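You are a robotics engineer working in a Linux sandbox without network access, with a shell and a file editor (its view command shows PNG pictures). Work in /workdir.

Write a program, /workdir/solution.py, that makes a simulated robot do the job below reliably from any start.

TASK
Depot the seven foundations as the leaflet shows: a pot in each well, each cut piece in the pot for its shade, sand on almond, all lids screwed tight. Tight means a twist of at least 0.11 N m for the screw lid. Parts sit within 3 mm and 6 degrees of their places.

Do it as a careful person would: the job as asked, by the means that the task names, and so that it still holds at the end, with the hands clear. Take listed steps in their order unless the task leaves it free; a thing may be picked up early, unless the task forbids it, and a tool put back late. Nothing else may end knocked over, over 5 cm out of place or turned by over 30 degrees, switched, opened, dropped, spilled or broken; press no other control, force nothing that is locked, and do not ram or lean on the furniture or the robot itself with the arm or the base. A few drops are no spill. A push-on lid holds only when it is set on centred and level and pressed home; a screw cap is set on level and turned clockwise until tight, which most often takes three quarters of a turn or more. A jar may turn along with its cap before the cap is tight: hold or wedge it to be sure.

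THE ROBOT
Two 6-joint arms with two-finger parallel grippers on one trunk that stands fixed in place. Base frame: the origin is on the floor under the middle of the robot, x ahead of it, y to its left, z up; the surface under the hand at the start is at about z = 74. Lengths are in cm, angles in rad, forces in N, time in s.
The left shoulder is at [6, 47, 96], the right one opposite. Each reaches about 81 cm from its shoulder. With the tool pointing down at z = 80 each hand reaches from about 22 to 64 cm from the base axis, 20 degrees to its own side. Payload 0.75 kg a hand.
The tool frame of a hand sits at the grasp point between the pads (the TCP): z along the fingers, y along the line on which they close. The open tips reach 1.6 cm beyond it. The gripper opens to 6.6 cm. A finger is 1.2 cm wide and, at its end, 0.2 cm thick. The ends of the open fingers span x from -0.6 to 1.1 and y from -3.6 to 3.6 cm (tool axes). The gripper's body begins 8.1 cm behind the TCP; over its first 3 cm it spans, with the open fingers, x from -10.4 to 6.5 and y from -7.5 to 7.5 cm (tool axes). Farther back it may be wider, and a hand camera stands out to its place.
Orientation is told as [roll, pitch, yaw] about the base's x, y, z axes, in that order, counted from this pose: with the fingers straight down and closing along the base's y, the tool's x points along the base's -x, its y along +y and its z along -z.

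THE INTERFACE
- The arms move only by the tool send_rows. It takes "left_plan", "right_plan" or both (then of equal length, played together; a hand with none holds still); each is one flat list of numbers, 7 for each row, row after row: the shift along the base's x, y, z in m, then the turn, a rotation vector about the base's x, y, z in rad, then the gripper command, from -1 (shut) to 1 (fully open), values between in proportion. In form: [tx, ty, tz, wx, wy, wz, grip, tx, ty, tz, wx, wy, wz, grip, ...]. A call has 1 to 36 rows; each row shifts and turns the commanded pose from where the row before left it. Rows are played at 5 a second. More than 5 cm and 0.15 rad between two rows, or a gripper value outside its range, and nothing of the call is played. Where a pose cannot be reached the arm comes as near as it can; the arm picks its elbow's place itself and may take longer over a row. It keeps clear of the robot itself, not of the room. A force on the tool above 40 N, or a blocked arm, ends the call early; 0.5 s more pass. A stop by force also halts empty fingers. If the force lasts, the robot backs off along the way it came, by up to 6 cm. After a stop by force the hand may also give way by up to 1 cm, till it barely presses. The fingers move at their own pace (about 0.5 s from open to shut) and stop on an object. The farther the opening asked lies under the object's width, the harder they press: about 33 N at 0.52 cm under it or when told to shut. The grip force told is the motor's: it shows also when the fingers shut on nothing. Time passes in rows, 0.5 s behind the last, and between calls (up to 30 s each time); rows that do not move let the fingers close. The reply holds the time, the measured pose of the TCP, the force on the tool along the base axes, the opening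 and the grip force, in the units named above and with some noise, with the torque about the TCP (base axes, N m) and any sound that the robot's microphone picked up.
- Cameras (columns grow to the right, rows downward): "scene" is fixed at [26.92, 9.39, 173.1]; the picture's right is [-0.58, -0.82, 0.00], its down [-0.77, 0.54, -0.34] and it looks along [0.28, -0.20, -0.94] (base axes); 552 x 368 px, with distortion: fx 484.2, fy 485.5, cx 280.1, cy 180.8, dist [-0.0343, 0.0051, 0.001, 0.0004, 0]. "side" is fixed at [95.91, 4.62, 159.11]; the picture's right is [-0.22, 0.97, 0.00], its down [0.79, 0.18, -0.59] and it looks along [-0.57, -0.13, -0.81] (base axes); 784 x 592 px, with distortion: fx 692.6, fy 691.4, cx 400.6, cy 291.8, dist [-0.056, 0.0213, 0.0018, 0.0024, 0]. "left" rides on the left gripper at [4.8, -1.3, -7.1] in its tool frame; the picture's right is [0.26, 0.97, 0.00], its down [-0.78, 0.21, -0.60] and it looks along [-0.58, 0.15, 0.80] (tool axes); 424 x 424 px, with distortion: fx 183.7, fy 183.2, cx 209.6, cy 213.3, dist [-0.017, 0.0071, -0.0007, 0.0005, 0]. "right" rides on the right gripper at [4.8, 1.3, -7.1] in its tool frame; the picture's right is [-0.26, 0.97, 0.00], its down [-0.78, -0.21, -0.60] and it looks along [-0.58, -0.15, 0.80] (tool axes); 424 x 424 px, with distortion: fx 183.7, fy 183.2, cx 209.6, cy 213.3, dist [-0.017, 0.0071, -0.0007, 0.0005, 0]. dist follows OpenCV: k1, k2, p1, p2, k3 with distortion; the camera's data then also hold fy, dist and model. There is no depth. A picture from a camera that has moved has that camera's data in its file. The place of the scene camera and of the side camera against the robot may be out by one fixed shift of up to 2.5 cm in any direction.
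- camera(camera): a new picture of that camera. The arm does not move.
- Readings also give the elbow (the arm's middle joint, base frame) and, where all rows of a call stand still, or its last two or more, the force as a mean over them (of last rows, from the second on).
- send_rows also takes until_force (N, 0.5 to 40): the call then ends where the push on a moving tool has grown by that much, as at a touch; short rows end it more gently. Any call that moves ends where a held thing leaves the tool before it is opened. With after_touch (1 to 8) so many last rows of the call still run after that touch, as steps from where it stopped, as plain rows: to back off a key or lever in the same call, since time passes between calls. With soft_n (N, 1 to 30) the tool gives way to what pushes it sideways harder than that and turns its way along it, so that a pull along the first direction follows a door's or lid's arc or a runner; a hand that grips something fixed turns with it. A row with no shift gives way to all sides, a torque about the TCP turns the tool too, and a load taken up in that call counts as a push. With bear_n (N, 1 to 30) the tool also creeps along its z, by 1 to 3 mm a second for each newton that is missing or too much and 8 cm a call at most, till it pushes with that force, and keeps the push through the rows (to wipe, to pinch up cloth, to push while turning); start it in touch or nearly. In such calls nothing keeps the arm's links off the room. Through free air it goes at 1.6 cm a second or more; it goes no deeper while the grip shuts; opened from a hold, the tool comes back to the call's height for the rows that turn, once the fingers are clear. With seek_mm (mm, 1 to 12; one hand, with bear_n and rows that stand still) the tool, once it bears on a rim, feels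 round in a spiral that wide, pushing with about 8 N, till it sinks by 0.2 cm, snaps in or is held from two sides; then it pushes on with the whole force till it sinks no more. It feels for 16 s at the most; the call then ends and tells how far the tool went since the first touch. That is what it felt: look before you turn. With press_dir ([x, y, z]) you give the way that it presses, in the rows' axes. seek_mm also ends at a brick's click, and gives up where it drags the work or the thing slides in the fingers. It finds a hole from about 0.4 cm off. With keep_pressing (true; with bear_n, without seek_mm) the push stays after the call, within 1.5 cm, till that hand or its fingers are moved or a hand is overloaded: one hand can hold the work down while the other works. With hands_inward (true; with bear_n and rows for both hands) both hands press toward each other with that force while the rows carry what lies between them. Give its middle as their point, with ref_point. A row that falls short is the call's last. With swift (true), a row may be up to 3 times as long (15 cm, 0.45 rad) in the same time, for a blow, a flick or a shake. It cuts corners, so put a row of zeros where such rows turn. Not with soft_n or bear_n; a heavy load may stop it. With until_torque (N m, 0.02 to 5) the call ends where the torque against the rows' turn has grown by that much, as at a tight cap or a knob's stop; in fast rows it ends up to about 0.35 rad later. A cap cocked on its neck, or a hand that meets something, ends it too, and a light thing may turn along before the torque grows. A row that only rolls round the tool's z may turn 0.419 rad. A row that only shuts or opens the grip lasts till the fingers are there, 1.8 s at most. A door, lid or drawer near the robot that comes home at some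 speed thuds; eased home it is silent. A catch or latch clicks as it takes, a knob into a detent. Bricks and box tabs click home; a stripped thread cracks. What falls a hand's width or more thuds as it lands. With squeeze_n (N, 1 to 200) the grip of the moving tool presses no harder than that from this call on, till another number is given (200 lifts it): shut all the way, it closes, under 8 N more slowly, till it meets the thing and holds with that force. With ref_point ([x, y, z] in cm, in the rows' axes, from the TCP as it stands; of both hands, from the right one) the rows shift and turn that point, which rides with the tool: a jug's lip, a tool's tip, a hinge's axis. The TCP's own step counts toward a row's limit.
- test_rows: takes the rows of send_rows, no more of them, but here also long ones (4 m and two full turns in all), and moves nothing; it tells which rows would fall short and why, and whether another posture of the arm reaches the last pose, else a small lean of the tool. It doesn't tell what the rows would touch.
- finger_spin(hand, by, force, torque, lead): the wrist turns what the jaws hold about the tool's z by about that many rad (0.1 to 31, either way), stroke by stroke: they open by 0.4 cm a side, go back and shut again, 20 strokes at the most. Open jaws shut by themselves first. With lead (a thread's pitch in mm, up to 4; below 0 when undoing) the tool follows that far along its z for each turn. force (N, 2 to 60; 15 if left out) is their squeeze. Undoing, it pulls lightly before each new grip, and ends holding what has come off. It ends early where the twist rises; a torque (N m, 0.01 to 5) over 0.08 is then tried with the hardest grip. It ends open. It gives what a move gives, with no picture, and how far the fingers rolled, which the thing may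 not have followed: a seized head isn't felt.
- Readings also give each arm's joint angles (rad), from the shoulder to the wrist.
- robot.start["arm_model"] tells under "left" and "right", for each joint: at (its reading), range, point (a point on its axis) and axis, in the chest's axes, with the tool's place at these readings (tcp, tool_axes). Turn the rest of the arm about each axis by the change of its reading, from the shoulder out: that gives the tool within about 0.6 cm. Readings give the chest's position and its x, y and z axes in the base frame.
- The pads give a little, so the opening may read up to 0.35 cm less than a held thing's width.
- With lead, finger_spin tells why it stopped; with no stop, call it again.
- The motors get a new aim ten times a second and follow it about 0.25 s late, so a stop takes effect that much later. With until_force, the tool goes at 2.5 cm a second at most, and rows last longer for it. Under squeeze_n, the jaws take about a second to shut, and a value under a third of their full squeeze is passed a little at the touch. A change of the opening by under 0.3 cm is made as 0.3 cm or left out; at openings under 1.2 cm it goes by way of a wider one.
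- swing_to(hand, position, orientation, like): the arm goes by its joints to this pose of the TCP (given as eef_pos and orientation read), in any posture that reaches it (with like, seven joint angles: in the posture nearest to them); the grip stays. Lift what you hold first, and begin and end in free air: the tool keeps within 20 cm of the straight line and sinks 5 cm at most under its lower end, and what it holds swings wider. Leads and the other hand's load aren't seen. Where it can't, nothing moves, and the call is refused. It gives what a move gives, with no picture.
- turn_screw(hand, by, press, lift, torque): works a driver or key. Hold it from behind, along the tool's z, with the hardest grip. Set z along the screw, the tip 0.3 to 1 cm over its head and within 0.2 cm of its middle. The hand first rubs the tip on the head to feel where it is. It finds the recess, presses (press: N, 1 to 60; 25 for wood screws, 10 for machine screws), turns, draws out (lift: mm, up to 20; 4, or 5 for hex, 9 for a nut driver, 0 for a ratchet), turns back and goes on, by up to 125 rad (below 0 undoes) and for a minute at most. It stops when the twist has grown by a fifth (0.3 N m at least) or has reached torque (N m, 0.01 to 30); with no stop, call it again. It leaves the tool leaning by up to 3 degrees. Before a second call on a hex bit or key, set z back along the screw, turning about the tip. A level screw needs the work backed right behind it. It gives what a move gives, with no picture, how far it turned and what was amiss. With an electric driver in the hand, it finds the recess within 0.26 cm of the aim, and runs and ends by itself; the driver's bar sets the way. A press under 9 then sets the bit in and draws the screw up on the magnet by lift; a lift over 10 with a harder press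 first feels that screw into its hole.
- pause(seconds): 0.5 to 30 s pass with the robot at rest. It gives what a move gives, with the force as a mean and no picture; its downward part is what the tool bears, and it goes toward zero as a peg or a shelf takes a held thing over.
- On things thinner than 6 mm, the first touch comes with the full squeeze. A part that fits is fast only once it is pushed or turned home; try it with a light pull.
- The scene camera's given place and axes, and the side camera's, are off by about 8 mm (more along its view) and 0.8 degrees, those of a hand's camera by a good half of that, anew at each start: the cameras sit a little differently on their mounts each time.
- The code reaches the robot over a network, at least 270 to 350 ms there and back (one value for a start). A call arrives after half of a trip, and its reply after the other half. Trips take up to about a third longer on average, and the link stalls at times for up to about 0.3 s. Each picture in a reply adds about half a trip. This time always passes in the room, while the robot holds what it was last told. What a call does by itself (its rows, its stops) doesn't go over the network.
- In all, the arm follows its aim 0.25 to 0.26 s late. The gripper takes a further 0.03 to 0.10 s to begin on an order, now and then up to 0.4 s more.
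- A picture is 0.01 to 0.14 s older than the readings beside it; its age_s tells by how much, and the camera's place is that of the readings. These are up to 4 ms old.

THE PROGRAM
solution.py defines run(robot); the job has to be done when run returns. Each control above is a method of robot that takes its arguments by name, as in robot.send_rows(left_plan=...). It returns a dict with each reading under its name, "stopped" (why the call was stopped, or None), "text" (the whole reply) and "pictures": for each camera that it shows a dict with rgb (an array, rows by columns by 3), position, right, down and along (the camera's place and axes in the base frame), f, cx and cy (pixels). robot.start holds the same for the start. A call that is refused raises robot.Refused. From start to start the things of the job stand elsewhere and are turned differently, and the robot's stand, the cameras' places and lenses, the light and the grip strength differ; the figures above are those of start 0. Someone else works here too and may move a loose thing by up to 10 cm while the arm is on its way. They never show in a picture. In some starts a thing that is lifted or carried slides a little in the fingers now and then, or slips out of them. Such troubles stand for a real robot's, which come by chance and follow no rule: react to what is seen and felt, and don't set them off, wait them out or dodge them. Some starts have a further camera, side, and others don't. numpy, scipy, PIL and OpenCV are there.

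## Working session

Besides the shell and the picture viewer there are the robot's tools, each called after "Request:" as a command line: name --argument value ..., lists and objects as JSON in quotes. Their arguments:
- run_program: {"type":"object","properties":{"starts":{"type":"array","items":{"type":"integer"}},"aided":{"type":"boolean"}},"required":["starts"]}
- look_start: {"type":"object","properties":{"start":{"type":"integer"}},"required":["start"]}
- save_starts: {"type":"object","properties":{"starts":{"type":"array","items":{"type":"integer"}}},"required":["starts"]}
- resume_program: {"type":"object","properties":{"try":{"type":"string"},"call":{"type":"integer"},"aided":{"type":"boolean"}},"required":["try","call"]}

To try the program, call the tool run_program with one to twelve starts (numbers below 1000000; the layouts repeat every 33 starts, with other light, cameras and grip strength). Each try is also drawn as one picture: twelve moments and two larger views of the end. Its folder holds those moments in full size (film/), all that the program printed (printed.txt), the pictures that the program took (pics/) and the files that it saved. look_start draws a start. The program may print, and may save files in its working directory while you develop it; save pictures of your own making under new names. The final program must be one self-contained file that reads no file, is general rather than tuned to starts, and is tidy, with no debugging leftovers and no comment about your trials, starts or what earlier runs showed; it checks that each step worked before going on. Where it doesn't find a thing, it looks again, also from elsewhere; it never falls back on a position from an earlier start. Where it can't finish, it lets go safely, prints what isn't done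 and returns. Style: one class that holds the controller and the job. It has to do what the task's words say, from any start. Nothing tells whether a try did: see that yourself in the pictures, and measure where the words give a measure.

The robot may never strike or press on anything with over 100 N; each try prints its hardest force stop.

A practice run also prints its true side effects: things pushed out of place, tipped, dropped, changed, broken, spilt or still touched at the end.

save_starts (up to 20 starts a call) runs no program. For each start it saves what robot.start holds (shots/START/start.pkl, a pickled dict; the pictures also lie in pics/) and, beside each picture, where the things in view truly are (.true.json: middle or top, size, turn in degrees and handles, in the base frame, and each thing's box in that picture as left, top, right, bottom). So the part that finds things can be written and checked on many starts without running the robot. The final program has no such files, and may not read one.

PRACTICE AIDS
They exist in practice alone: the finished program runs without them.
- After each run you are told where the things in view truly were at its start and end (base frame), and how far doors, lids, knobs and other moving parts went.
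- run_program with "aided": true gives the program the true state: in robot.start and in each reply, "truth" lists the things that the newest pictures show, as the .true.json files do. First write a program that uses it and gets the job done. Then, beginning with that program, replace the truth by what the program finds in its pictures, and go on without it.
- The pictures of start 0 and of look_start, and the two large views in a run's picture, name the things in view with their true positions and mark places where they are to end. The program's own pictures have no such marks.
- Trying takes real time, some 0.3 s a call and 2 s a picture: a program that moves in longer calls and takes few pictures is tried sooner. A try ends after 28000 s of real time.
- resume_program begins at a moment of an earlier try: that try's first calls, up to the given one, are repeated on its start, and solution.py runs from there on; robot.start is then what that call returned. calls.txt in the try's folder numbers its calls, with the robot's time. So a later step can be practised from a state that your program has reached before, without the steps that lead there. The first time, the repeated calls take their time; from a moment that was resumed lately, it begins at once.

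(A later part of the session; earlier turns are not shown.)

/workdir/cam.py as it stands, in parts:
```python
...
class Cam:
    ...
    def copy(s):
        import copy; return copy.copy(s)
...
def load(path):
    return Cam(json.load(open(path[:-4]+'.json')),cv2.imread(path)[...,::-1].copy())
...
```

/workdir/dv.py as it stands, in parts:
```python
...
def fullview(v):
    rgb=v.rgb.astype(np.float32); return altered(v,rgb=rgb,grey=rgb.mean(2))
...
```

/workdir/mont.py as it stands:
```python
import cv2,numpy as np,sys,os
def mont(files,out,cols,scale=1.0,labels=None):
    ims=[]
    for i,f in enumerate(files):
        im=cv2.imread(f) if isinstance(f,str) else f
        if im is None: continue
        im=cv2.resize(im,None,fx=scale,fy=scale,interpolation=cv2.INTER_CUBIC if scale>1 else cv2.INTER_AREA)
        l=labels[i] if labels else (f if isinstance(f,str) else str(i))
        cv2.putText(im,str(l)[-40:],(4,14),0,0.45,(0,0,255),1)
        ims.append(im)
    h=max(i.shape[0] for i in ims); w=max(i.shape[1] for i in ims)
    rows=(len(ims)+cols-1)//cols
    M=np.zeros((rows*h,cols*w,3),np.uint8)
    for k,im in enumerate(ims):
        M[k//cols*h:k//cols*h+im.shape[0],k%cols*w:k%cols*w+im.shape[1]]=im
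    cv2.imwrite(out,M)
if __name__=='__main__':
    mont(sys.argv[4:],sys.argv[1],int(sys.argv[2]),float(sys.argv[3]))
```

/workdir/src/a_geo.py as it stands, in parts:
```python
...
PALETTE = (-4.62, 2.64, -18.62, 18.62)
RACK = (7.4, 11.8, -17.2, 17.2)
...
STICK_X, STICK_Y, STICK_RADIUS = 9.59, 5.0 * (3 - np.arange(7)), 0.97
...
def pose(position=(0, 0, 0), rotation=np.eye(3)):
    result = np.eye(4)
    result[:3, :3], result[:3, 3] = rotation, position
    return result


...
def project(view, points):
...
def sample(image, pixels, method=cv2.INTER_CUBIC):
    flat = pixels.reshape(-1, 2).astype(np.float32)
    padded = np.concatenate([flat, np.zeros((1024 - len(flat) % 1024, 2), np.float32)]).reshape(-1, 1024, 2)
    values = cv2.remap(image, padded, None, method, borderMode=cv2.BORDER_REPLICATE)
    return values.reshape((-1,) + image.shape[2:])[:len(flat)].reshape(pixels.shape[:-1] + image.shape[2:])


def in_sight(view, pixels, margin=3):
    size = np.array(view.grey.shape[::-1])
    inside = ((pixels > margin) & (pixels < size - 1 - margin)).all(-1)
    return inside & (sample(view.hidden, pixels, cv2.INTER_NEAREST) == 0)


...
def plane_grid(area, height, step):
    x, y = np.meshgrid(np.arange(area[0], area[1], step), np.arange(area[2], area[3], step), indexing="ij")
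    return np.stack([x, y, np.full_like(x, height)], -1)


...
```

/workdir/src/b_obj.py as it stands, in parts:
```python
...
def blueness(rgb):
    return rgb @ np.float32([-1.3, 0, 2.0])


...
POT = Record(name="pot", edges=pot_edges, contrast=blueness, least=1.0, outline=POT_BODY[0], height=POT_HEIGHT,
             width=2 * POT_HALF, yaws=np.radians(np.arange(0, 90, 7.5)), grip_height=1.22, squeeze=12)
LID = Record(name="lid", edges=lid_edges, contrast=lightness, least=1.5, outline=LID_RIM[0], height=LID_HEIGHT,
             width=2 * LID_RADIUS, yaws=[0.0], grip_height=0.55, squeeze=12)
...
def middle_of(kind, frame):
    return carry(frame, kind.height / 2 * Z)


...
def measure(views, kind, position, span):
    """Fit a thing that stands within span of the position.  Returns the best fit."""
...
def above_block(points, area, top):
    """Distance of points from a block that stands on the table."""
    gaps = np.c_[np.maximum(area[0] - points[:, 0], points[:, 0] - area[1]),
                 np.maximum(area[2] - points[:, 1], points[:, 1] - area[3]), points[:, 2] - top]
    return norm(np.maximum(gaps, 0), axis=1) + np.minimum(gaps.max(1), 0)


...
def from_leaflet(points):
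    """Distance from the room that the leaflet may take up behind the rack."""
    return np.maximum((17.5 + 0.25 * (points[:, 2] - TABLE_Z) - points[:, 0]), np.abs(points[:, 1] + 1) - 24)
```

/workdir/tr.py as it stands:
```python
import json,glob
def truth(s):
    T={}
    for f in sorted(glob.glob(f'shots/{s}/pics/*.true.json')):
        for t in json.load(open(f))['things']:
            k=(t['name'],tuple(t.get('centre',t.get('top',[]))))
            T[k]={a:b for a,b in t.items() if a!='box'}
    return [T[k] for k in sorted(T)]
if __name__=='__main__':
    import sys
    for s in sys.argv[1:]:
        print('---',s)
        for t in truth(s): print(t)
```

Request:
run_program --starts '[34,40,51,55,62,76,87,94]' --aided true

```text
start 34: the program ran to its end; ended at 78 s after 38 calls; force stops 0; side effects: none; picture: runs/012_start34/film.png
truly, at the start (base frame, cm): square pot middle [38.2, 28.5, 75.2], turned 169.0 degrees; square pot middle [55.5, 17.5, 76.0], turned -122.0 degrees; square pot middle [64.1, 27.9, 75.2], turned -36.0 degrees; square pot middle [36.1, -6.5, 76.0], turned -145.0 degrees; square pot middle [33.3, 6.4, 76.0], turned 92.0 degrees; square pot middle [31.2, -26.2, 75.6], turned 103.0 degrees; cut cocoa piece middle [57.6, 9.5, 81.6], turned -90.0 degrees; cut chestnut piece middle [57.6, 4.5, 81.5], turned -90.0 degrees; cut amber piece middle [57.6, -0.5, 81.5], turned -90.0 degrees; cut toffee piece middle [57.6, -5.5, 81.5], turned -90.0 degrees; cut honey piece middle [57.6, -10.5, 81.5], turned -90.0 degrees; cut almond piece middle [57.6, -15.5, 81.5], turned -90.0 degrees; cut sand piece middle [57.6, -20.5, 81.5], turned -90.0 degrees; screw lid middle [60.1, -33.1, 75.1], turned 7.0 degrees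; screw lid middle [49.1, -28.1, 75.3], turned 61.0 degrees; screw lid middle [43.2, -29.8, 75.3], turned -90.0 degrees
truly, at the end (base frame, cm): square pot middle [38.2, 28.5, 75.2], turned 169.0 degrees; square pot middle [55.5, 17.5, 76.0], turned -122.0 degrees; square pot middle [64.1, 27.9, 75.2], turned -36.0 degrees; square pot middle [36.1, -6.5, 76.0], turned -145.0 degrees; square pot middle [33.3, 6.4, 76.0], turned 92.0 degrees; square pot middle [31.2, -26.2, 75.6], turned 103.0 degrees; cut cocoa piece middle [57.6, 9.5, 81.6], turned -90.0 degrees; cut chestnut piece middle [57.6, 4.5, 81.5], turned -90.0 degrees; cut amber piece middle [57.6, -0.5, 81.5], turned -90.0 degrees; cut toffee piece middle [57.6, -5.5, 81.5], turned -90.0 degrees; cut honey piece middle [57.6, -10.5, 81.5], turned -90.0 degrees; cut almond piece middle [57.6, -15.5, 81.5], turned -90.0 degrees; cut sand piece middle [57.6, -20.5, 81.5], turned -90.0 degrees; screw lid middle [60.1, -33.1, 75.1], turned 7.0 degrees; screw lid middle [49.1, -28.1, 75.3], turned 61.0 degrees; screw lid middle [43.2, -29.8, 75.3], turned -90.0 degrees
left fingers 106 0.95 | 1 197 0.88; 1 243 0.88; 1 278 0.86; 1 281 0.82; 1 108 0.89; 1 61 0.9; 1 106 0.87; 1 217 0.89; right fingers 111 0.99 | 1 236 0.86; 1 248 0.89; 1 305 0.88; 1 269 0.77; 1 109 0.68; 1 42 0.58; 1 92 0.72; 1 228 0.84;

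start 40: the program ran to its end; ended at 80 s after 38 calls; force stops 0; side effects: none; picture: runs/012_start40/film.png
truly, at the start (base frame, cm): square pot middle [44.7, 31.1, 75.2], turned -70.0 degrees; square pot middle [42.9, 20.5, 76.0], turned 157.0 degrees; square pot middle [57.1, 20.1, 76.0], turned 165.0 degrees; square pot middle [33.4, 23.0, 75.9], turned -5.0 degrees; square pot middle [38.8, 12.4, 76.0], turned -21.0 degrees; square pot middle [32.1, 6.5, 75.8], turned -136.0 degrees; cut cocoa piece middle [57.6, 9.5, 81.6], turned -90.0 degrees; cut chestnut piece middle [57.6, 4.5, 81.5], turned -90.0 degrees; cut amber piece middle [57.6, -0.5, 81.5], turned -90.0 degrees; cut toffee piece middle [57.6, -5.5, 81.5], turned -90.0 degrees; cut honey piece middle [57.6, -10.5, 81.5], turned -90.0 degrees; cut almond piece middle [57.6, -15.5, 81.5], turned -90.0 degrees; cut sand piece middle [57.6, -20.5, 81.5], turned -90.0 degrees; screw lid middle [56.3, -26.3, 75.3], turned -81.0 degrees; screw lid middle [50.0, -29.8, 75.3], turned -90.0 degrees; screw lid middle [43.0, -28.8, 75.3], turned 14.0 degrees
truly, at the end (base frame, cm): square pot middle [44.7, 31.1, 75.2], turned -70.0 degrees; square pot middle [42.9, 20.5, 76.0], turned 157.0 degrees; square pot middle [57.1, 20.1, 76.0], turned 165.0 degrees; square pot middle [33.4, 23.0, 75.9], turned -5.0 degrees; square pot middle [38.8, 12.4, 76.0], turned -21.0 degrees; square pot middle [32.1, 6.5, 75.8], turned -136.0 degrees; cut cocoa piece middle [57.6, 9.5, 81.6], turned -90.0 degrees; cut chestnut piece middle [57.6, 4.5, 81.5], turned -90.0 degrees; cut amber piece middle [57.6, -0.5, 81.5], turned -90.0 degrees; cut toffee piece middle [57.6, -5.5,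 81.5], turned -90.0 degrees; cut honey piece middle [57.6, -10.5, 81.5], turned -90.0 degrees; cut almond piece middle [57.6, -15.5, 81.5], turned -90.0 degrees; cut sand piece middle [57.6, -20.5, 81.5], turned -90.0 degrees; screw lid middle [56.3, -26.3, 75.3], turned -81.0 degrees; screw lid middle [50.0, -29.8, 75.3], turned -90.0 degrees; screw lid middle [43.0, -28.8, 75.3], turned 14.0 degrees
left fingers 109 0.97 | 1 197 0.88; 1 255 0.89; 1 297 0.86; 1 329 0.84; 1 110 0.87; 1 73 0.99; 1 66 0.76; 1 259 0.91; right fingers 112 1.0 | 1 221 0.89; 1 255 0.9; 1 305 0.87; 1 329 0.79; 1 99 0.66; 1 46 0.63; 1 54 0.65; 1 244 0.88;

start 51: the program ran to its end; ended at 80 s after 38 calls; force stops 0; side effects: none; picture: runs/012_start51/film.png
truly, at the start (base frame, cm): square pot middle [32.1, 22.2, 75.8], turned -13.0 degrees; square pot middle [57.4, 17.7, 76.0], turned -27.0 degrees; square pot middle [64.7, 26.6, 75.2], turned 126.0 degrees; square pot middle [37.9, -9.7, 76.0], turned -157.0 degrees; square pot middle [31.5, 9.5, 75.7], turned -151.0 degrees; square pot middle [47.8, 29.5, 75.2], turned -119.0 degrees; cut cocoa piece middle [57.6, 9.5, 81.6], turned -90.0 degrees; cut chestnut piece middle [57.6, 4.5, 81.5], turned -90.0 degrees; cut amber piece middle [57.6, -0.5, 81.5], turned -90.0 degrees; cut toffee piece middle [57.6, -5.5, 81.5], turned -90.0 degrees; cut honey piece middle [57.6, -10.5, 81.5], turned -90.0 degrees; cut almond piece middle [57.6, -15.5, 81.5], turned -90.0 degrees; cut sand piece middle [57.6, -20.5, 81.5], turned -90.0 degrees; screw lid middle [32.1, -20.6, 75.1], turned -17.0 degrees; screw lid middle [50.0, -29.8, 75.3], turned -90.0 degrees; screw lid middle [43.2, -29.8, 75.3], turned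 -90.0 degrees
truly, at the end (base frame, cm): square pot middle [32.1, 22.2, 75.8], turned -13.0 degrees; square pot middle [57.4, 17.7, 76.0], turned -27.0 degrees; square pot middle [64.7, 26.6, 75.2], turned 126.0 degrees; square pot middle [37.9, -9.7, 76.0], turned -157.0 degrees; square pot middle [31.5, 9.5, 75.7], turned -151.0 degrees; square pot middle [47.8, 29.5, 75.2], turned -119.0 degrees; cut cocoa piece middle [57.6, 9.5, 81.6], turned -90.0 degrees; cut chestnut piece middle [57.6, 4.5, 81.5], turned -90.0 degrees; cut amber piece middle [57.6, -0.5, 81.5], turned -90.0 degrees; cut toffee piece middle [57.6, -5.5, 81.5], turned -90.0 degrees; cut honey piece middle [57.6, -10.5, 81.5], turned -90.0 degrees; cut almond piece middle [57.6, -15.5, 81.5], turned -90.0 degrees; cut sand piece middle [57.6, -20.5, 81.5], turned -90.0 degrees; screw lid middle [32.1, -20.6, 75.1], turned -17.0 degrees; screw lid middle [50.0, -29.8, 75.3], turned -90.0 degrees; screw lid middle [43.2, -29.8, 75.3], turned -90.0 degrees
left fingers 109 0.97 | 1 183 0.85; 1 244 0.82; 1 241 0.8; 1 239 0.74; 1 81 0.82; 1 52 0.87; 1 84 0.69; 1 252 0.88; right fingers 112 1.0 | 1 253 0.89; 1 243 0.88; 1 298 0.85; 1 268 0.75; 1 107 0.7; 1 45 0.64; 1 71 0.57; 1 262 0.89;

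start 55: the program ran to its end; ended at 73 s after 38 calls; force stops 0; side effects: none; picture: runs/012_start55/film.png
truly, at the start (base frame, cm): square pot middle [46.1, 20.5, 75.2], turned 5.0 degrees; square pot middle [60.3, 7.2, 76.0], turned 132.0 degrees; square pot middle [42.5, -4.3, 76.0], turned 90.0 degrees; square pot middle [67.1, 10.4, 75.7], turned -92.0 degrees; square pot middle [38.1, -19.0, 76.0], turned -21.0 degrees; square pot middle [35.8, 2.8, 75.6], turned -146.0 degrees; cut cocoa piece middle [62.6, -0.5, 81.6], turned -90.0 degrees; cut chestnut piece middle [62.6, -5.5, 81.5], turned -90.0 degrees; cut amber piece middle [62.6, -10.5, 81.5], turned -90.0 degrees; cut toffee piece middle [62.6, -15.5, 81.5], turned -90.0 degrees; cut honey piece middle [62.6, -20.5, 81.5], turned -90.0 degrees; cut almond piece middle [62.6, -25.5, 81.5], turned -90.0 degrees; cut sand piece middle [62.6, -30.5, 81.5], turned -90.0 degrees; screw lid middle [66.2, -47.5, 74.5], turned -124.0 degrees; screw lid middle [53.9, -38.4, 75.3], turned -179.0 degrees; screw lid middle [48.2, -39.8, 75.3], turned -90.0 degrees
truly, at the end (base frame, cm): square pot middle [46.1, 20.5, 75.2], turned 5.0 degrees; square pot middle [60.3, 7.2, 76.0], turned 132.0 degrees; square pot middle [42.5, -4.3, 76.0], turned 90.0 degrees; square pot middle [67.1, 10.4, 75.7], turned -92.0 degrees; square pot middle [38.1, -19.0, 76.0], turned -21.0 degrees; square pot middle [35.8, 2.8, 75.6], turned -146.0 degrees; cut cocoa piece middle [62.6, -0.5, 81.6], turned -90.0 degrees; cut chestnut piece middle [62.6, -5.5, 81.5], turned -90.0 degrees; cut amber piece middle [62.6, -10.5, 81.5], turned -90.0 degrees; cut toffee piece middle [62.6,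 -15.5, 81.5], turned -90.0 degrees; cut honey piece middle [62.6, -20.5, 81.5], turned -90.0 degrees; cut almond piece middle [62.6, -25.5, 81.5], turned -90.0 degrees; cut sand piece middle [62.6, -30.5, 81.5], turned -90.0 degrees; screw lid middle [66.2, -47.5, 74.5], turned -124.0 degrees; screw lid middle [53.9, -38.4, 75.3], turned -179.0 degrees; screw lid middle [48.2, -39.8, 75.3], turned -90.0 degrees
left fingers 111 0.99 | 1 183 0.91; 1 239 0.92; 1 248 0.87; 1 262 0.84; 1 104 0.93; 1 60 0.8; 1 123 0.86; 1 191 0.89; right fingers 107 0.96 | 1 247 0.88; 1 229 0.87; 1 299 0.89; 1 282 0.81; 1 121 0.77; 1 56 0.64; 1 99 0.8; 1 236 0.88;

start 62: the program ran to its end; ended at 76 s after 38 calls; force stops 0; side effects: none; picture: runs/012_start62/film.png
truly, at the start (base frame, cm): square pot middle [59.8, 30.2, 75.2], turned -179.0 degrees; square pot middle [29.6, 6.9, 76.0], turned 152.0 degrees; square pot middle [32.6, 16.5, 76.0], turned 5.0 degrees; square pot middle [30.4, 29.8, 75.2], turned 115.0 degrees; square pot middle [27.4, -5.5, 75.9], turned 153.0 degrees; square pot middle [43.3, 31.5, 75.2], turned -48.0 degrees; cut cocoa piece middle [52.6, 9.5, 81.6], turned -90.0 degrees; cut chestnut piece middle [52.6, 4.5, 81.5], turned -90.0 degrees; cut amber piece middle [52.6, -0.5, 81.5], turned -90.0 degrees; cut toffee piece middle [52.6, -5.5, 81.5], turned -90.0 degrees; cut honey piece middle [52.6, -10.5, 81.5], turned -90.0 degrees; cut almond piece middle [52.6, -15.5, 81.5], turned -90.0 degrees; cut sand piece middle [52.6, -20.5, 81.5], turned -90.0 degrees; screw lid middle [33.8, -40.8, 74.5], turned 3.0 degrees; screw lid middle [43.8, -32.1, 75.3], turned 90.0 degrees; screw lid middle [38.2, -29.8, 75.3],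 turned -90.0 degrees
truly, at the end (base frame, cm): square pot middle [59.8, 30.2, 75.2], turned -179.0 degrees; square pot middle [29.6, 6.9, 76.0], turned 152.0 degrees; square pot middle [32.6, 16.5, 76.0], turned 5.0 degrees; square pot middle [30.4, 29.8, 75.2], turned 115.0 degrees; square pot middle [27.4, -5.5, 75.9], turned 153.0 degrees; square pot middle [43.3, 31.5, 75.2], turned -48.0 degrees; cut cocoa piece middle [52.6, 9.5, 81.6], turned -90.0 degrees; cut chestnut piece middle [52.6, 4.5, 81.5], turned -90.0 degrees; cut amber piece middle [52.6, -0.5, 81.5], turned -90.0 degrees; cut toffee piece middle [52.6, -5.5, 81.5], turned -90.0 degrees; cut honey piece middle [52.6, -10.5, 81.5], turned -90.0 degrees; cut almond piece middle [52.6, -15.5, 81.5], turned -90.0 degrees; cut sand piece middle [52.6, -20.5, 81.5], turned -90.0 degrees; screw lid middle [33.8, -40.8, 74.5], turned 3.0 degrees; screw lid middle [43.8, -32.1, 75.3], turned 90.0 degrees; screw lid middle [38.2, -29.8, 75.3], turned -90.0 degrees
left fingers 111 0.99 | 1 199 0.9; 1 250 0.89; 1 299 0.89; 1 292 0.84; 1 120 0.88; 1 61 0.95; 1 101 0.8; 1 261 0.91; right fingers 111 0.99 | 1 227 0.87; 1 247 0.86; 1 295 0.88; 1 304 0.78; 1 106 0.72; 1 35 0.53; 1 71 0.64; 1 267 0.89;

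start 76: the program ran to its end; ended at 81 s after 38 calls; force stops 0; side effects: none; picture: runs/012_start76/film.png
truly, at the start (base frame, cm): square pot middle [39.6, 28.5, 75.2], turned -157.0 degrees; square pot middle [38.9, 19.6, 76.0], turned -165.0 degrees; square pot middle [31.5, 4.9, 75.7], turned 44.0 degrees; square pot middle [51.2, 30.0, 75.2], turned -2.0 degrees; square pot middle [60.5, 24.7, 75.6], turned 58.0 degrees; square pot middle [35.3, -4.2, 76.0], turned 168.0 degrees; cut cocoa piece middle [57.6, 9.5, 81.6], turned -90.0 degrees; cut chestnut piece middle [57.6, 4.5, 81.5], turned -90.0 degrees; cut amber piece middle [57.6, -0.5, 81.5], turned -90.0 degrees; cut toffee piece middle [57.6, -5.5, 81.5], turned -90.0 degrees; cut honey piece middle [57.6, -10.5, 81.5], turned -90.0 degrees; cut almond piece middle [57.6, -15.5, 81.5], turned -90.0 degrees; cut sand piece middle [57.6, -20.5, 81.5], turned -90.0 degrees; screw lid middle [59.0, -27.6, 75.3], turned -179.0 degrees; screw lid middle [50.7, -31.4, 75.3], turned 25.0 degrees; screw lid middle [43.2, -29.8, 75.3], turned -90.0 degrees
truly, at the end (base frame, cm): square pot middle [39.6, 28.5, 75.2], turned -157.0 degrees; square pot middle [38.9, 19.6, 76.0], turned -165.0 degrees; square pot middle [31.5, 4.9, 75.7], turned 44.0 degrees; square pot middle [51.2, 30.0, 75.2], turned -2.0 degrees; square pot middle [60.5, 24.7, 75.6], turned 58.0 degrees; square pot middle [35.3, -4.2, 76.0], turned 168.0 degrees; cut cocoa piece middle [57.6, 9.5, 81.6], turned -90.0 degrees; cut chestnut piece middle [57.6, 4.5, 81.5], turned -90.0 degrees; cut amber piece middle [57.6, -0.5, 81.5], turned -90.0 degrees; cut toffee piece middle [57.6, -5.5, 81.5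], turned -90.0 degrees; cut honey piece middle [57.6, -10.5, 81.5], turned -90.0 degrees; cut almond piece middle [57.6, -15.5, 81.5], turned -90.0 degrees; cut sand piece middle [57.6, -20.5, 81.5], turned -90.0 degrees; screw lid middle [59.0, -27.6, 75.3], turned -179.0 degrees; screw lid middle [50.7, -31.4, 75.3], turned 25.0 degrees; screw lid middle [43.2, -29.8, 75.3], turned -90.0 degrees
left fingers 110 0.98 | 1 213 0.85; 1 256 0.86; 1 298 0.87; 1 278 0.79; 1 118 0.87; 1 53 0.9; 1 81 0.84; 1 236 0.88; right fingers 111 0.99 | 1 222 0.85; 1 227 0.84; 1 275 0.85; 1 253 0.76; 1 86 0.62; 1 42 0.51; 1 98 0.68; 1 253 0.91;

start 87: the program ran to its end; ended at 77 s after 38 calls; force stops 0; side effects: none; picture: runs/012_start87/film.png
truly, at the start (base frame, cm): square pot middle [53.3, 8.8, 76.0], turned -116.0 degrees; square pot middle [53.2, 18.5, 75.2], turned -107.0 degrees; square pot middle [37.6, -14.2, 76.0], turned -123.0 degrees; square pot middle [64.3, 15.7, 75.2], turned 74.0 degrees; square pot middle [38.8, 16.5, 75.2], turned 75.0 degrees; square pot middle [38.8, 0.4, 76.0], turned 99.0 degrees; cut cocoa piece middle [57.6, -0.5, 81.6], turned -90.0 degrees; cut chestnut piece middle [57.6, -5.5, 81.5], turned -90.0 degrees; cut amber piece middle [57.6, -10.5, 81.5], turned -90.0 degrees; cut toffee piece middle [57.6, -15.5, 81.5], turned -90.0 degrees; cut honey piece middle [57.6, -20.5, 81.5], turned -90.0 degrees; cut almond piece middle [57.6, -25.5, 81.5], turned -90.0 degrees; cut sand piece middle [57.6, -30.5, 81.5], turned -90.0 degrees; screw lid middle [43.7, -50.2, 74.5], turned 135.0 degrees; screw lid middle [50.0, -39.8, 75.3], turned -90.0 degrees; screw lid middle [43.2, -39.8, 75.3], turned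 -90.0 degrees
truly, at the end (base frame, cm): square pot middle [53.3, 8.8, 76.0], turned -116.0 degrees; square pot middle [53.2, 18.5, 75.2], turned -107.0 degrees; square pot middle [37.6, -14.2, 76.0], turned -123.0 degrees; square pot middle [64.3, 15.7, 75.2], turned 74.0 degrees; square pot middle [38.8, 16.5, 75.2], turned 75.0 degrees; square pot middle [38.8, 0.4, 76.0], turned 99.0 degrees; cut cocoa piece middle [57.6, -0.5, 81.6], turned -90.0 degrees; cut chestnut piece middle [57.6, -5.5, 81.5], turned -90.0 degrees; cut amber piece middle [57.6, -10.5, 81.5], turned -90.0 degrees; cut toffee piece middle [57.6, -15.5, 81.5], turned -90.0 degrees; cut honey piece middle [57.6, -20.5, 81.5], turned -90.0 degrees; cut almond piece middle [57.6, -25.5, 81.5], turned -90.0 degrees; cut sand piece middle [57.6, -30.5, 81.5], turned -90.0 degrees; screw lid middle [43.7, -50.2, 74.5], turned 135.0 degrees; screw lid middle [50.0, -39.8, 75.3], turned -90.0 degrees; screw lid middle [43.2, -39.8, 75.3], turned -90.0 degrees
left fingers 111 0.99 | 1 198 0.93; 1 261 0.92; 1 290 0.88; 1 292 0.85; 1 136 0.9; 1 65 0.94; 1 85 0.74; 1 250 0.93; right fingers 111 0.99 | 1 253 0.93; 1 254 0.89; 1 300 0.87; 1 263 0.77; 1 98 0.71; 1 39 0.46; 1 53 0.63; 1 285 0.88;

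start 94: the program ran to its end; ended at 75 s after 38 calls; force stops 0; side effects: none; picture: runs/012_start94/film.png
truly, at the start (base frame, cm): square pot middle [37.5, -9.8, 76.0], turned 158.0 degrees; square pot middle [41.6, 23.4, 75.2], turned -1.0 degrees; square pot middle [61.6, 18.0, 75.7], turned 30.0 degrees; square pot middle [32.1, 18.6, 75.7], turned -80.0 degrees; square pot middle [30.1, 11.9, 75.2], turned -80.0 degrees; square pot middle [30.6, -6.2, 75.6], turned -48.0 degrees; cut cocoa piece middle [57.6, 4.5, 81.6], turned -90.0 degrees; cut chestnut piece middle [57.6, -0.5, 81.5], turned -90.0 degrees; cut amber piece middle [57.6, -5.5, 81.5], turned -90.0 degrees; cut toffee piece middle [57.6, -10.5, 81.5], turned -90.0 degrees; cut honey piece middle [57.6, -15.5, 81.5], turned -90.0 degrees; cut almond piece middle [57.6, -20.5, 81.5], turned -90.0 degrees; cut sand piece middle [57.6, -25.5, 81.5], turned -90.0 degrees; screw lid middle [38.8, -43.7, 74.5], turned 14.0 degrees; screw lid middle [50.0, -33.6, 75.3], turned 0.0 degrees; screw lid middle [43.2, -34.8, 75.3], turned -90.0 degrees
truly, at the end (base frame, cm): square pot middle [37.5, -9.8, 76.0], turned 158.0 degrees; square pot middle [41.6, 23.4, 75.2], turned -1.0 degrees; square pot middle [61.6, 18.0, 75.7], turned 30.0 degrees; square pot middle [32.1, 18.6, 75.7], turned -80.0 degrees; square pot middle [30.1, 11.9, 75.2], turned -80.0 degrees; square pot middle [30.6, -6.2, 75.6], turned -48.0 degrees; cut cocoa piece middle [57.6, 4.5, 81.6], turned -90.0 degrees; cut chestnut piece middle [57.6, -0.5, 81.5], turned -90.0 degrees; cut amber piece middle [57.6, -5.5, 81.5], turned -90.0 degrees; cut toffee piece middle [57.6, -10.5,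 81.5], turned -90.0 degrees; cut honey piece middle [57.6, -15.5, 81.5], turned -90.0 degrees; cut almond piece middle [57.6, -20.5, 81.5], turned -90.0 degrees; cut sand piece middle [57.6, -25.5, 81.5], turned -90.0 degrees; screw lid middle [38.8, -43.7, 74.5], turned 14.0 degrees; screw lid middle [50.0, -33.6, 75.3], turned 0.0 degrees; screw lid middle [43.2, -34.8, 75.3], turned -90.0 degrees
left fingers 111 0.99 | 1 234 0.91; 1 258 0.93; 1 297 0.88; 1 336 0.87; 1 136 0.88; 1 62 0.84; 1 113 0.81; 1 279 0.92; right fingers 110 0.98 | 1 237 0.9; 1 229 0.86; 1 268 0.85; 1 249 0.73; 1 101 0.69; 1 39 0.51; 1 75 0.56; 1 277 0.92;
```

```bash
cd /workdir && cat >> dv.py <<'E'
NAMES=['cocoa','chestnut','amber','toffee','honey','almond','sand']
def survey(s,run='012'):
    K=pickle.load(open(f'/workdir/runs/{run}_start{s}/keep.pkl','rb')); T=K['truth']
    org=np.mean([np.array(t['centre'])-(9.6,STICK_Y[NAMES.index(t['name'].split()[1])],0) for t in T if 'cut' in t['name']],0)*(1,1,0)
    for t in T: t['p']=np.array(t.get('centre',t.get('top')))-org
    K['org']=org; K['views']=[fullview(v) for v in K['left']+K['right']]
    return K
E
cat > t26.py <<'E'
from dv import *
o=[]
for s in (34,51,76):
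    K=survey(s); print(s,[(t['name'][:9],t['p'].round(1).tolist(),t.get('tilt')) for t in K['truth'] if 'cut' not in t['name'] and 'pot' not in t['name']])
    G=plane_grid((-22,28,-48,48),76.3,0.1)[::-1,::-1]
    acc=0;W=0
    for v in K['views']:
        px=project(v,G); d=G-v.pose[:3,3]; w=in_sight(v,px)*((d@v.pose[:3,2])>1)*(np.abs(d[...,2])/norm(d,axis=2))**4/norm(d,axis=2)**2
        acc=acc+sample(v.rgb,px,cv2.INTER_LINEAR)*w[...,None]; W=W+w
    im=acc/(W[...,None]+1e-12)
    o.append(np.clip(im,0,255).astype(np.uint8)[...,::-1].copy()); b=np.clip((blueness(im.astype(np.float32))-95)*2.5+110,0,255).astype(np.uint8); o.append(np.dstack([b]*3))
mont(o,'v/a.png',2,0.9)
E
python t26.py
```

```text
34 [('screw lid', [12.1, -27.6, 75.1], 19), ('screw lid', [1.1, -22.6, 75.3], 0), ('screw lid', [-4.8, -24.3, 75.3], 0)]
51 [('screw lid', [-15.9, -15.1, 75.1], 20), ('screw lid', [2.0, -24.3, 75.3], 0), ('screw lid', [-4.8, -24.3, 75.3], 0)]
76 [('screw lid', [11.0, -22.1, 75.3], 0), ('screw lid', [2.7, -25.9, 75.3], 0), ('screw lid', [-4.8, -24.3, 75.3], 0)]
```

View /workdir/v/a.png

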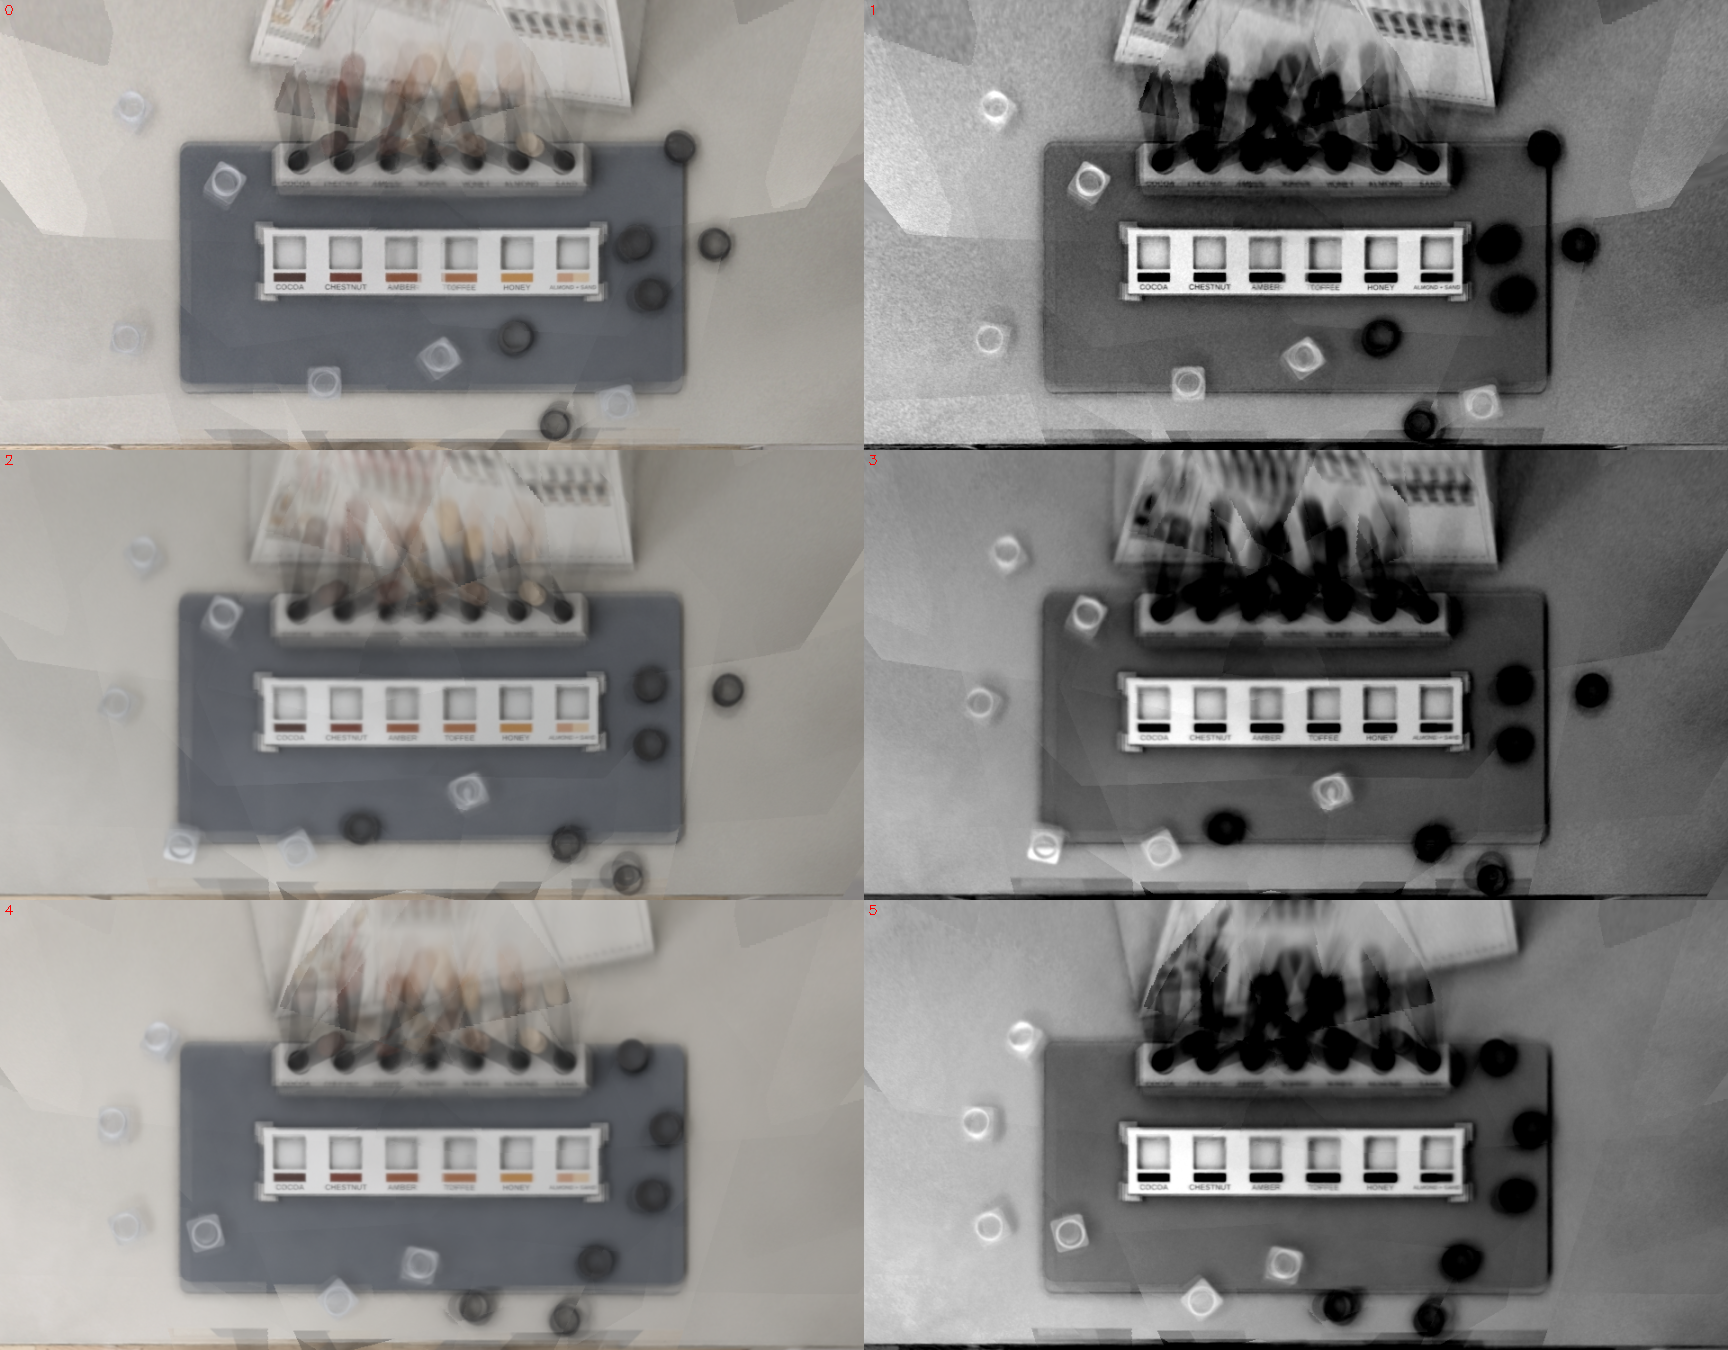

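```bash
cd /workdir && cat > t27.py <<'E'
from dv import *
WORK_AREA=(-21.0,30.0,-50.0,50.0)
def view_weight(view, points):
    sight = points - view.pose[:3, 3]
    seen = in_sight(view, project(view, points)) & (sight @ view.pose[:3, 2] > 1)
    return seen * sight[..., 2] ** 4 / norm(sight, axis=-1) ** 6
def mosaic(views, grid):
    weights = np.array([view_weight(view, grid) for view in views])
    colours = np.array([sample(view.rgb, project(view, grid), cv2.INTER_LINEAR) for view in views])
    return ((colours * weights[..., None]).sum(0) / (weights.sum(0)[..., None] + 1e-15)).astype(np.float32), weights.sum(0)
def disc(radius):
    return cv2.getStructuringElement(cv2.MORPH_ELLIPSE, (2*int(radius)+1,)*2)
def blobs(views, kind, sign, step=0.2):
    grid = plane_grid(WORK_AREA, 75.0 + kind.height/2, step)
    rgb, w = mosaic(views, grid)
    tone = cv2.GaussianBlur(sign*np.log(np.maximum(kind.contrast(rgb),0)+20), (0,0), 0.3/step)
    hat = cv2.morphologyEx(tone, cv2.MORPH_TOPHAT, disc(0.9*kind.width/step))
    k=disc(0.42*kind.width/step); 
    score = cv2.filter2D(np.minimum(hat,0.25), -1, k/k.sum())+0.01*cv2.GaussianBlur(hat,(0,0),1/step)
    pts=grid.reshape(-1,3)*(1,1,0)+74*Z
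    free=(np.min([above_block(pts,PALETTE,99),above_block(pts,RACK,99),from_leaflet(pts)+3],0)>0.4*kind.width).reshape(w.shape)&(w>1e-5)
    score=score*free
    peaks=(score==cv2.dilate(score,disc(0.7*kind.width/step)))&(score>0.02)
    order=np.argsort(-score[peaks])
    return grid[peaks][order],score[peaks][order],hat
o=[]
for s in (34,40,51,55,62,76,87,94):
    K=survey(s); print('==',s)
    for kind,sign in ((POT,1),(LID,-1)):
        t0=time.time(); P,S,hat=blobs(K['views'],kind,sign); o.append(np.dstack([np.clip(hat*500,0,255).astype(np.uint8)[::-1,::-1]]*3)); line=''
        TT=np.array([t['p'] for t in K['truth'] if kind.name in t['name']]); t1=time.time()
        for p,sc in list(zip(P,S))[:10]:
            vs=sorted(K['views'],key=lambda v:-view_weight(v,p[None])[0])[:3]
            f=measure(vs,kind,p,0.9)
            if f is None: line+=f'\n   {p[:2]} {sc:.2f} none'; continue
            m=middle_of(kind,f.pose); e=TT-m; e=e[np.argmin(norm(e,axis=1))]
            line+=f'\n   {p[:2]} {sc:.2f} {f.support} {f.matched} {f.share:.2f} {e if norm(e)<2 else ""}'
        print(kind.name,round(t1-t0,1),round(time.time()-t1,1),line)
mont(o,'v/a.png',4,0.9)
E
python t27.py > v/o.txt; head -96 v/o.txt
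```

```text
== 34
pot 0.8 1.1 
   [15.   6.6] 0.26 table 155 0.38 
   [15.6  0.2] 0.26 table 154 0.36 
   [ -1.2 -26. ] 0.25 mat 160 0.34 
   [14.  -6.6] 0.25 edge 170 0.36 
   [14.2 12.4] 0.24 edge 159 0.42 
   [-17. -20.] 0.24 edge 285 0.73 [-0.01 -0.02 -0.08]
   [-6.2 -9.6] 0.24 mat 176 0.37 
   [-18.4  18.6] 0.23 table 159 0.37 
   [-11.8  -1.4] 0.23 mat 386 0.81 [-0.02 -0.02 -0.01]
   [18.2 -6.4] 0.22 table 174 0.37 
lid 0.6 0.3 
   [-21.  -13.8] 0.26 table 42 0.23 
   [  0.8 -31.6] 0.26 table 142 0.74 
   [ 5.6 13.6] 0.25 mat 86 0.41 
   [ 12.  -27.8] 0.25 edge 148 0.70 [ 0.03 -0.01 -0.25]
   [5.6 8.4] 0.25 mat 75 0.36 
   [  5.4 -12.8] 0.25 mat 40 0.19 
   [ 5.4 -1.6] 0.25 mat 51 0.27 
   [15.4  9.4] 0.25 edge 85 0.40 
   [10.  19.2] 0.25 mat 53 0.28 
   [ 9.8 25.8] 0.25 mat 61 0.29 
== 40
pot 0.6 1.3 
   [15.2  6.8] 0.25 edge 178 0.38 
   [15.4 -6.6] 0.25 table 137 0.31 
   [15.4  0.2] 0.25 table 135 0.31 
   [-16.8  12.6] 0.25 edge 295 0.63 [ 0.05 -0.01 -0.07]
   [-18.2 -11.8] 0.25 table 60 0.13 
   [  4.6 -22.4] 0.24 mat 70 0.21 
   [ -1.8 -23.6] 0.24 mat 75 0.18 
   [-18.  -17.8] 0.23 edge 86 0.19 
   [ -9.2 -29.8] 0.22 table 84 0.18 
   [-18.4   7.2] 0.22 table 165 0.35 
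lid 0.6 0.3 
   [ -9.4 -36.2] 0.26 table 119 0.60 
   [ 5.6 13.6] 0.25 mat 64 0.30 
   [5.6 8. ] 0.25 mat 46 0.25 
   [  5.4 -12.4] 0.25 mat 26 0.12 
   [ 5.4 -1.4] 0.25 mat 49 0.23 
   [-21.  -23.8] 0.25 table 104 0.50 
   [-13.6  -6.6] 0.25 mat 118 0.57 
   [  8.8 -19. ] 0.25 mat 45 0.25 
   [  1.6 -24. ] 0.25 mat 120 0.57 [-0.03 -0.14 -0.1 ]
   [ -5.2 -23.2] 0.25 mat 132 0.72 [-0.03 -0.09 -0.07]
== 51
pot 0.6 0.9 
   [16.4 -0.6] 0.26 table 96 0.22 
   [17.4  6. ] 0.25 table 63 0.15 
   [ -1.8 -21.6] 0.25 mat 161 0.34 
   [  1.2 -29.6] 0.25 edge 78 0.18 
   [-17.8 -18.2] 0.24 table 122 0.26 
   [-19.6 -14. ] 0.24 table 100 0.32 
   [15.  -6.4] 0.23 table 114 0.24 
   [-17.   15.6] 0.23 edge 266 0.57 [-0.01  0.03 -0.08]
   [-10.2  -4.4] 0.23 mat 323 0.69 [-0.02 -0.04 -0.07]
   [17.2 18.2] 0.21 table 114 0.30 
lid 0.6 0.3 
   [  1.2 -33. ] 0.26 table 130 0.62 
   [-21.  -21.4] 0.26 table 59 0.28 
   [ 5.6 13.8] 0.25 mat 55 0.26 
   [5.6 6. ] 0.25 mat 24 0.13 
   [5.6 6.2] 0.25 mat 26 0.14 
   [ 5.4 -4.4] 0.25 mat 21 0.10 
   [  5.4 -12.2] 0.25 mat 24 0.12 
   [10.2 26.4] 0.25 mat 55 0.26 
   [-6.2 -4. ] 0.25 mat 32 0.15 
   [-13.8   7.8] 0.25 mat 106 0.55 
== 55
pot 0.5 0.9 
   [17.6 -0.4] 0.26 table 153 0.32 
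   [17.6  5.6] 0.26 table 102 0.24 
   [16.6 -6.8] 0.25 table 130 0.27 
   [13.4 -1.4] 0.25 edge 92 0.22 
   [18.6 11.6] 0.25 table 172 0.36 
   [18.  18.8] 0.24 table 160 0.37 
   [14.4 11.6] 0.23 none
   [ 7.2 22.8] 0.23 mat 414 0.87 [-0.16  0.08  0.03]
   [-14.2  -3.4] 0.23 mat 315 0.76 [-0.04 -0.02 -0.01]
   [ -2.8 -21.8] 0.22 mat 91 0.19 
lid 0.6 0.3 
   [ -1.2 -36. ] 0.26 table 177 0.86 
   [ 12.4 -31.6] 0.26 table 197 0.94 [-0.18 -0.06  0.07]
   [5.4 5.4] 0.25 mat 65 0.31 
   [  5.4 -12.8] 0.25 mat 40 0.19 
   [ 5.6 14. ] 0.25 mat 54 0.26 
   [ 5.4 -2.8] 0.25 mat 30 0.14 
   [ 9.4 26. ] 0.25 mat 55 0.26 
   [10.  18.8] 0.25 mat 54 0.30 
   [-6.2 10.6] 0.25 mat 45 0.21 
   [-10.8   3.2] 0.25 mat 110 0.61 
== 62
pot 0.6 1.0 
   [16.4  7. ] 0.26 table 124 0.27 
   [16.6  0.4] 0.26 table 124 0.29 
```

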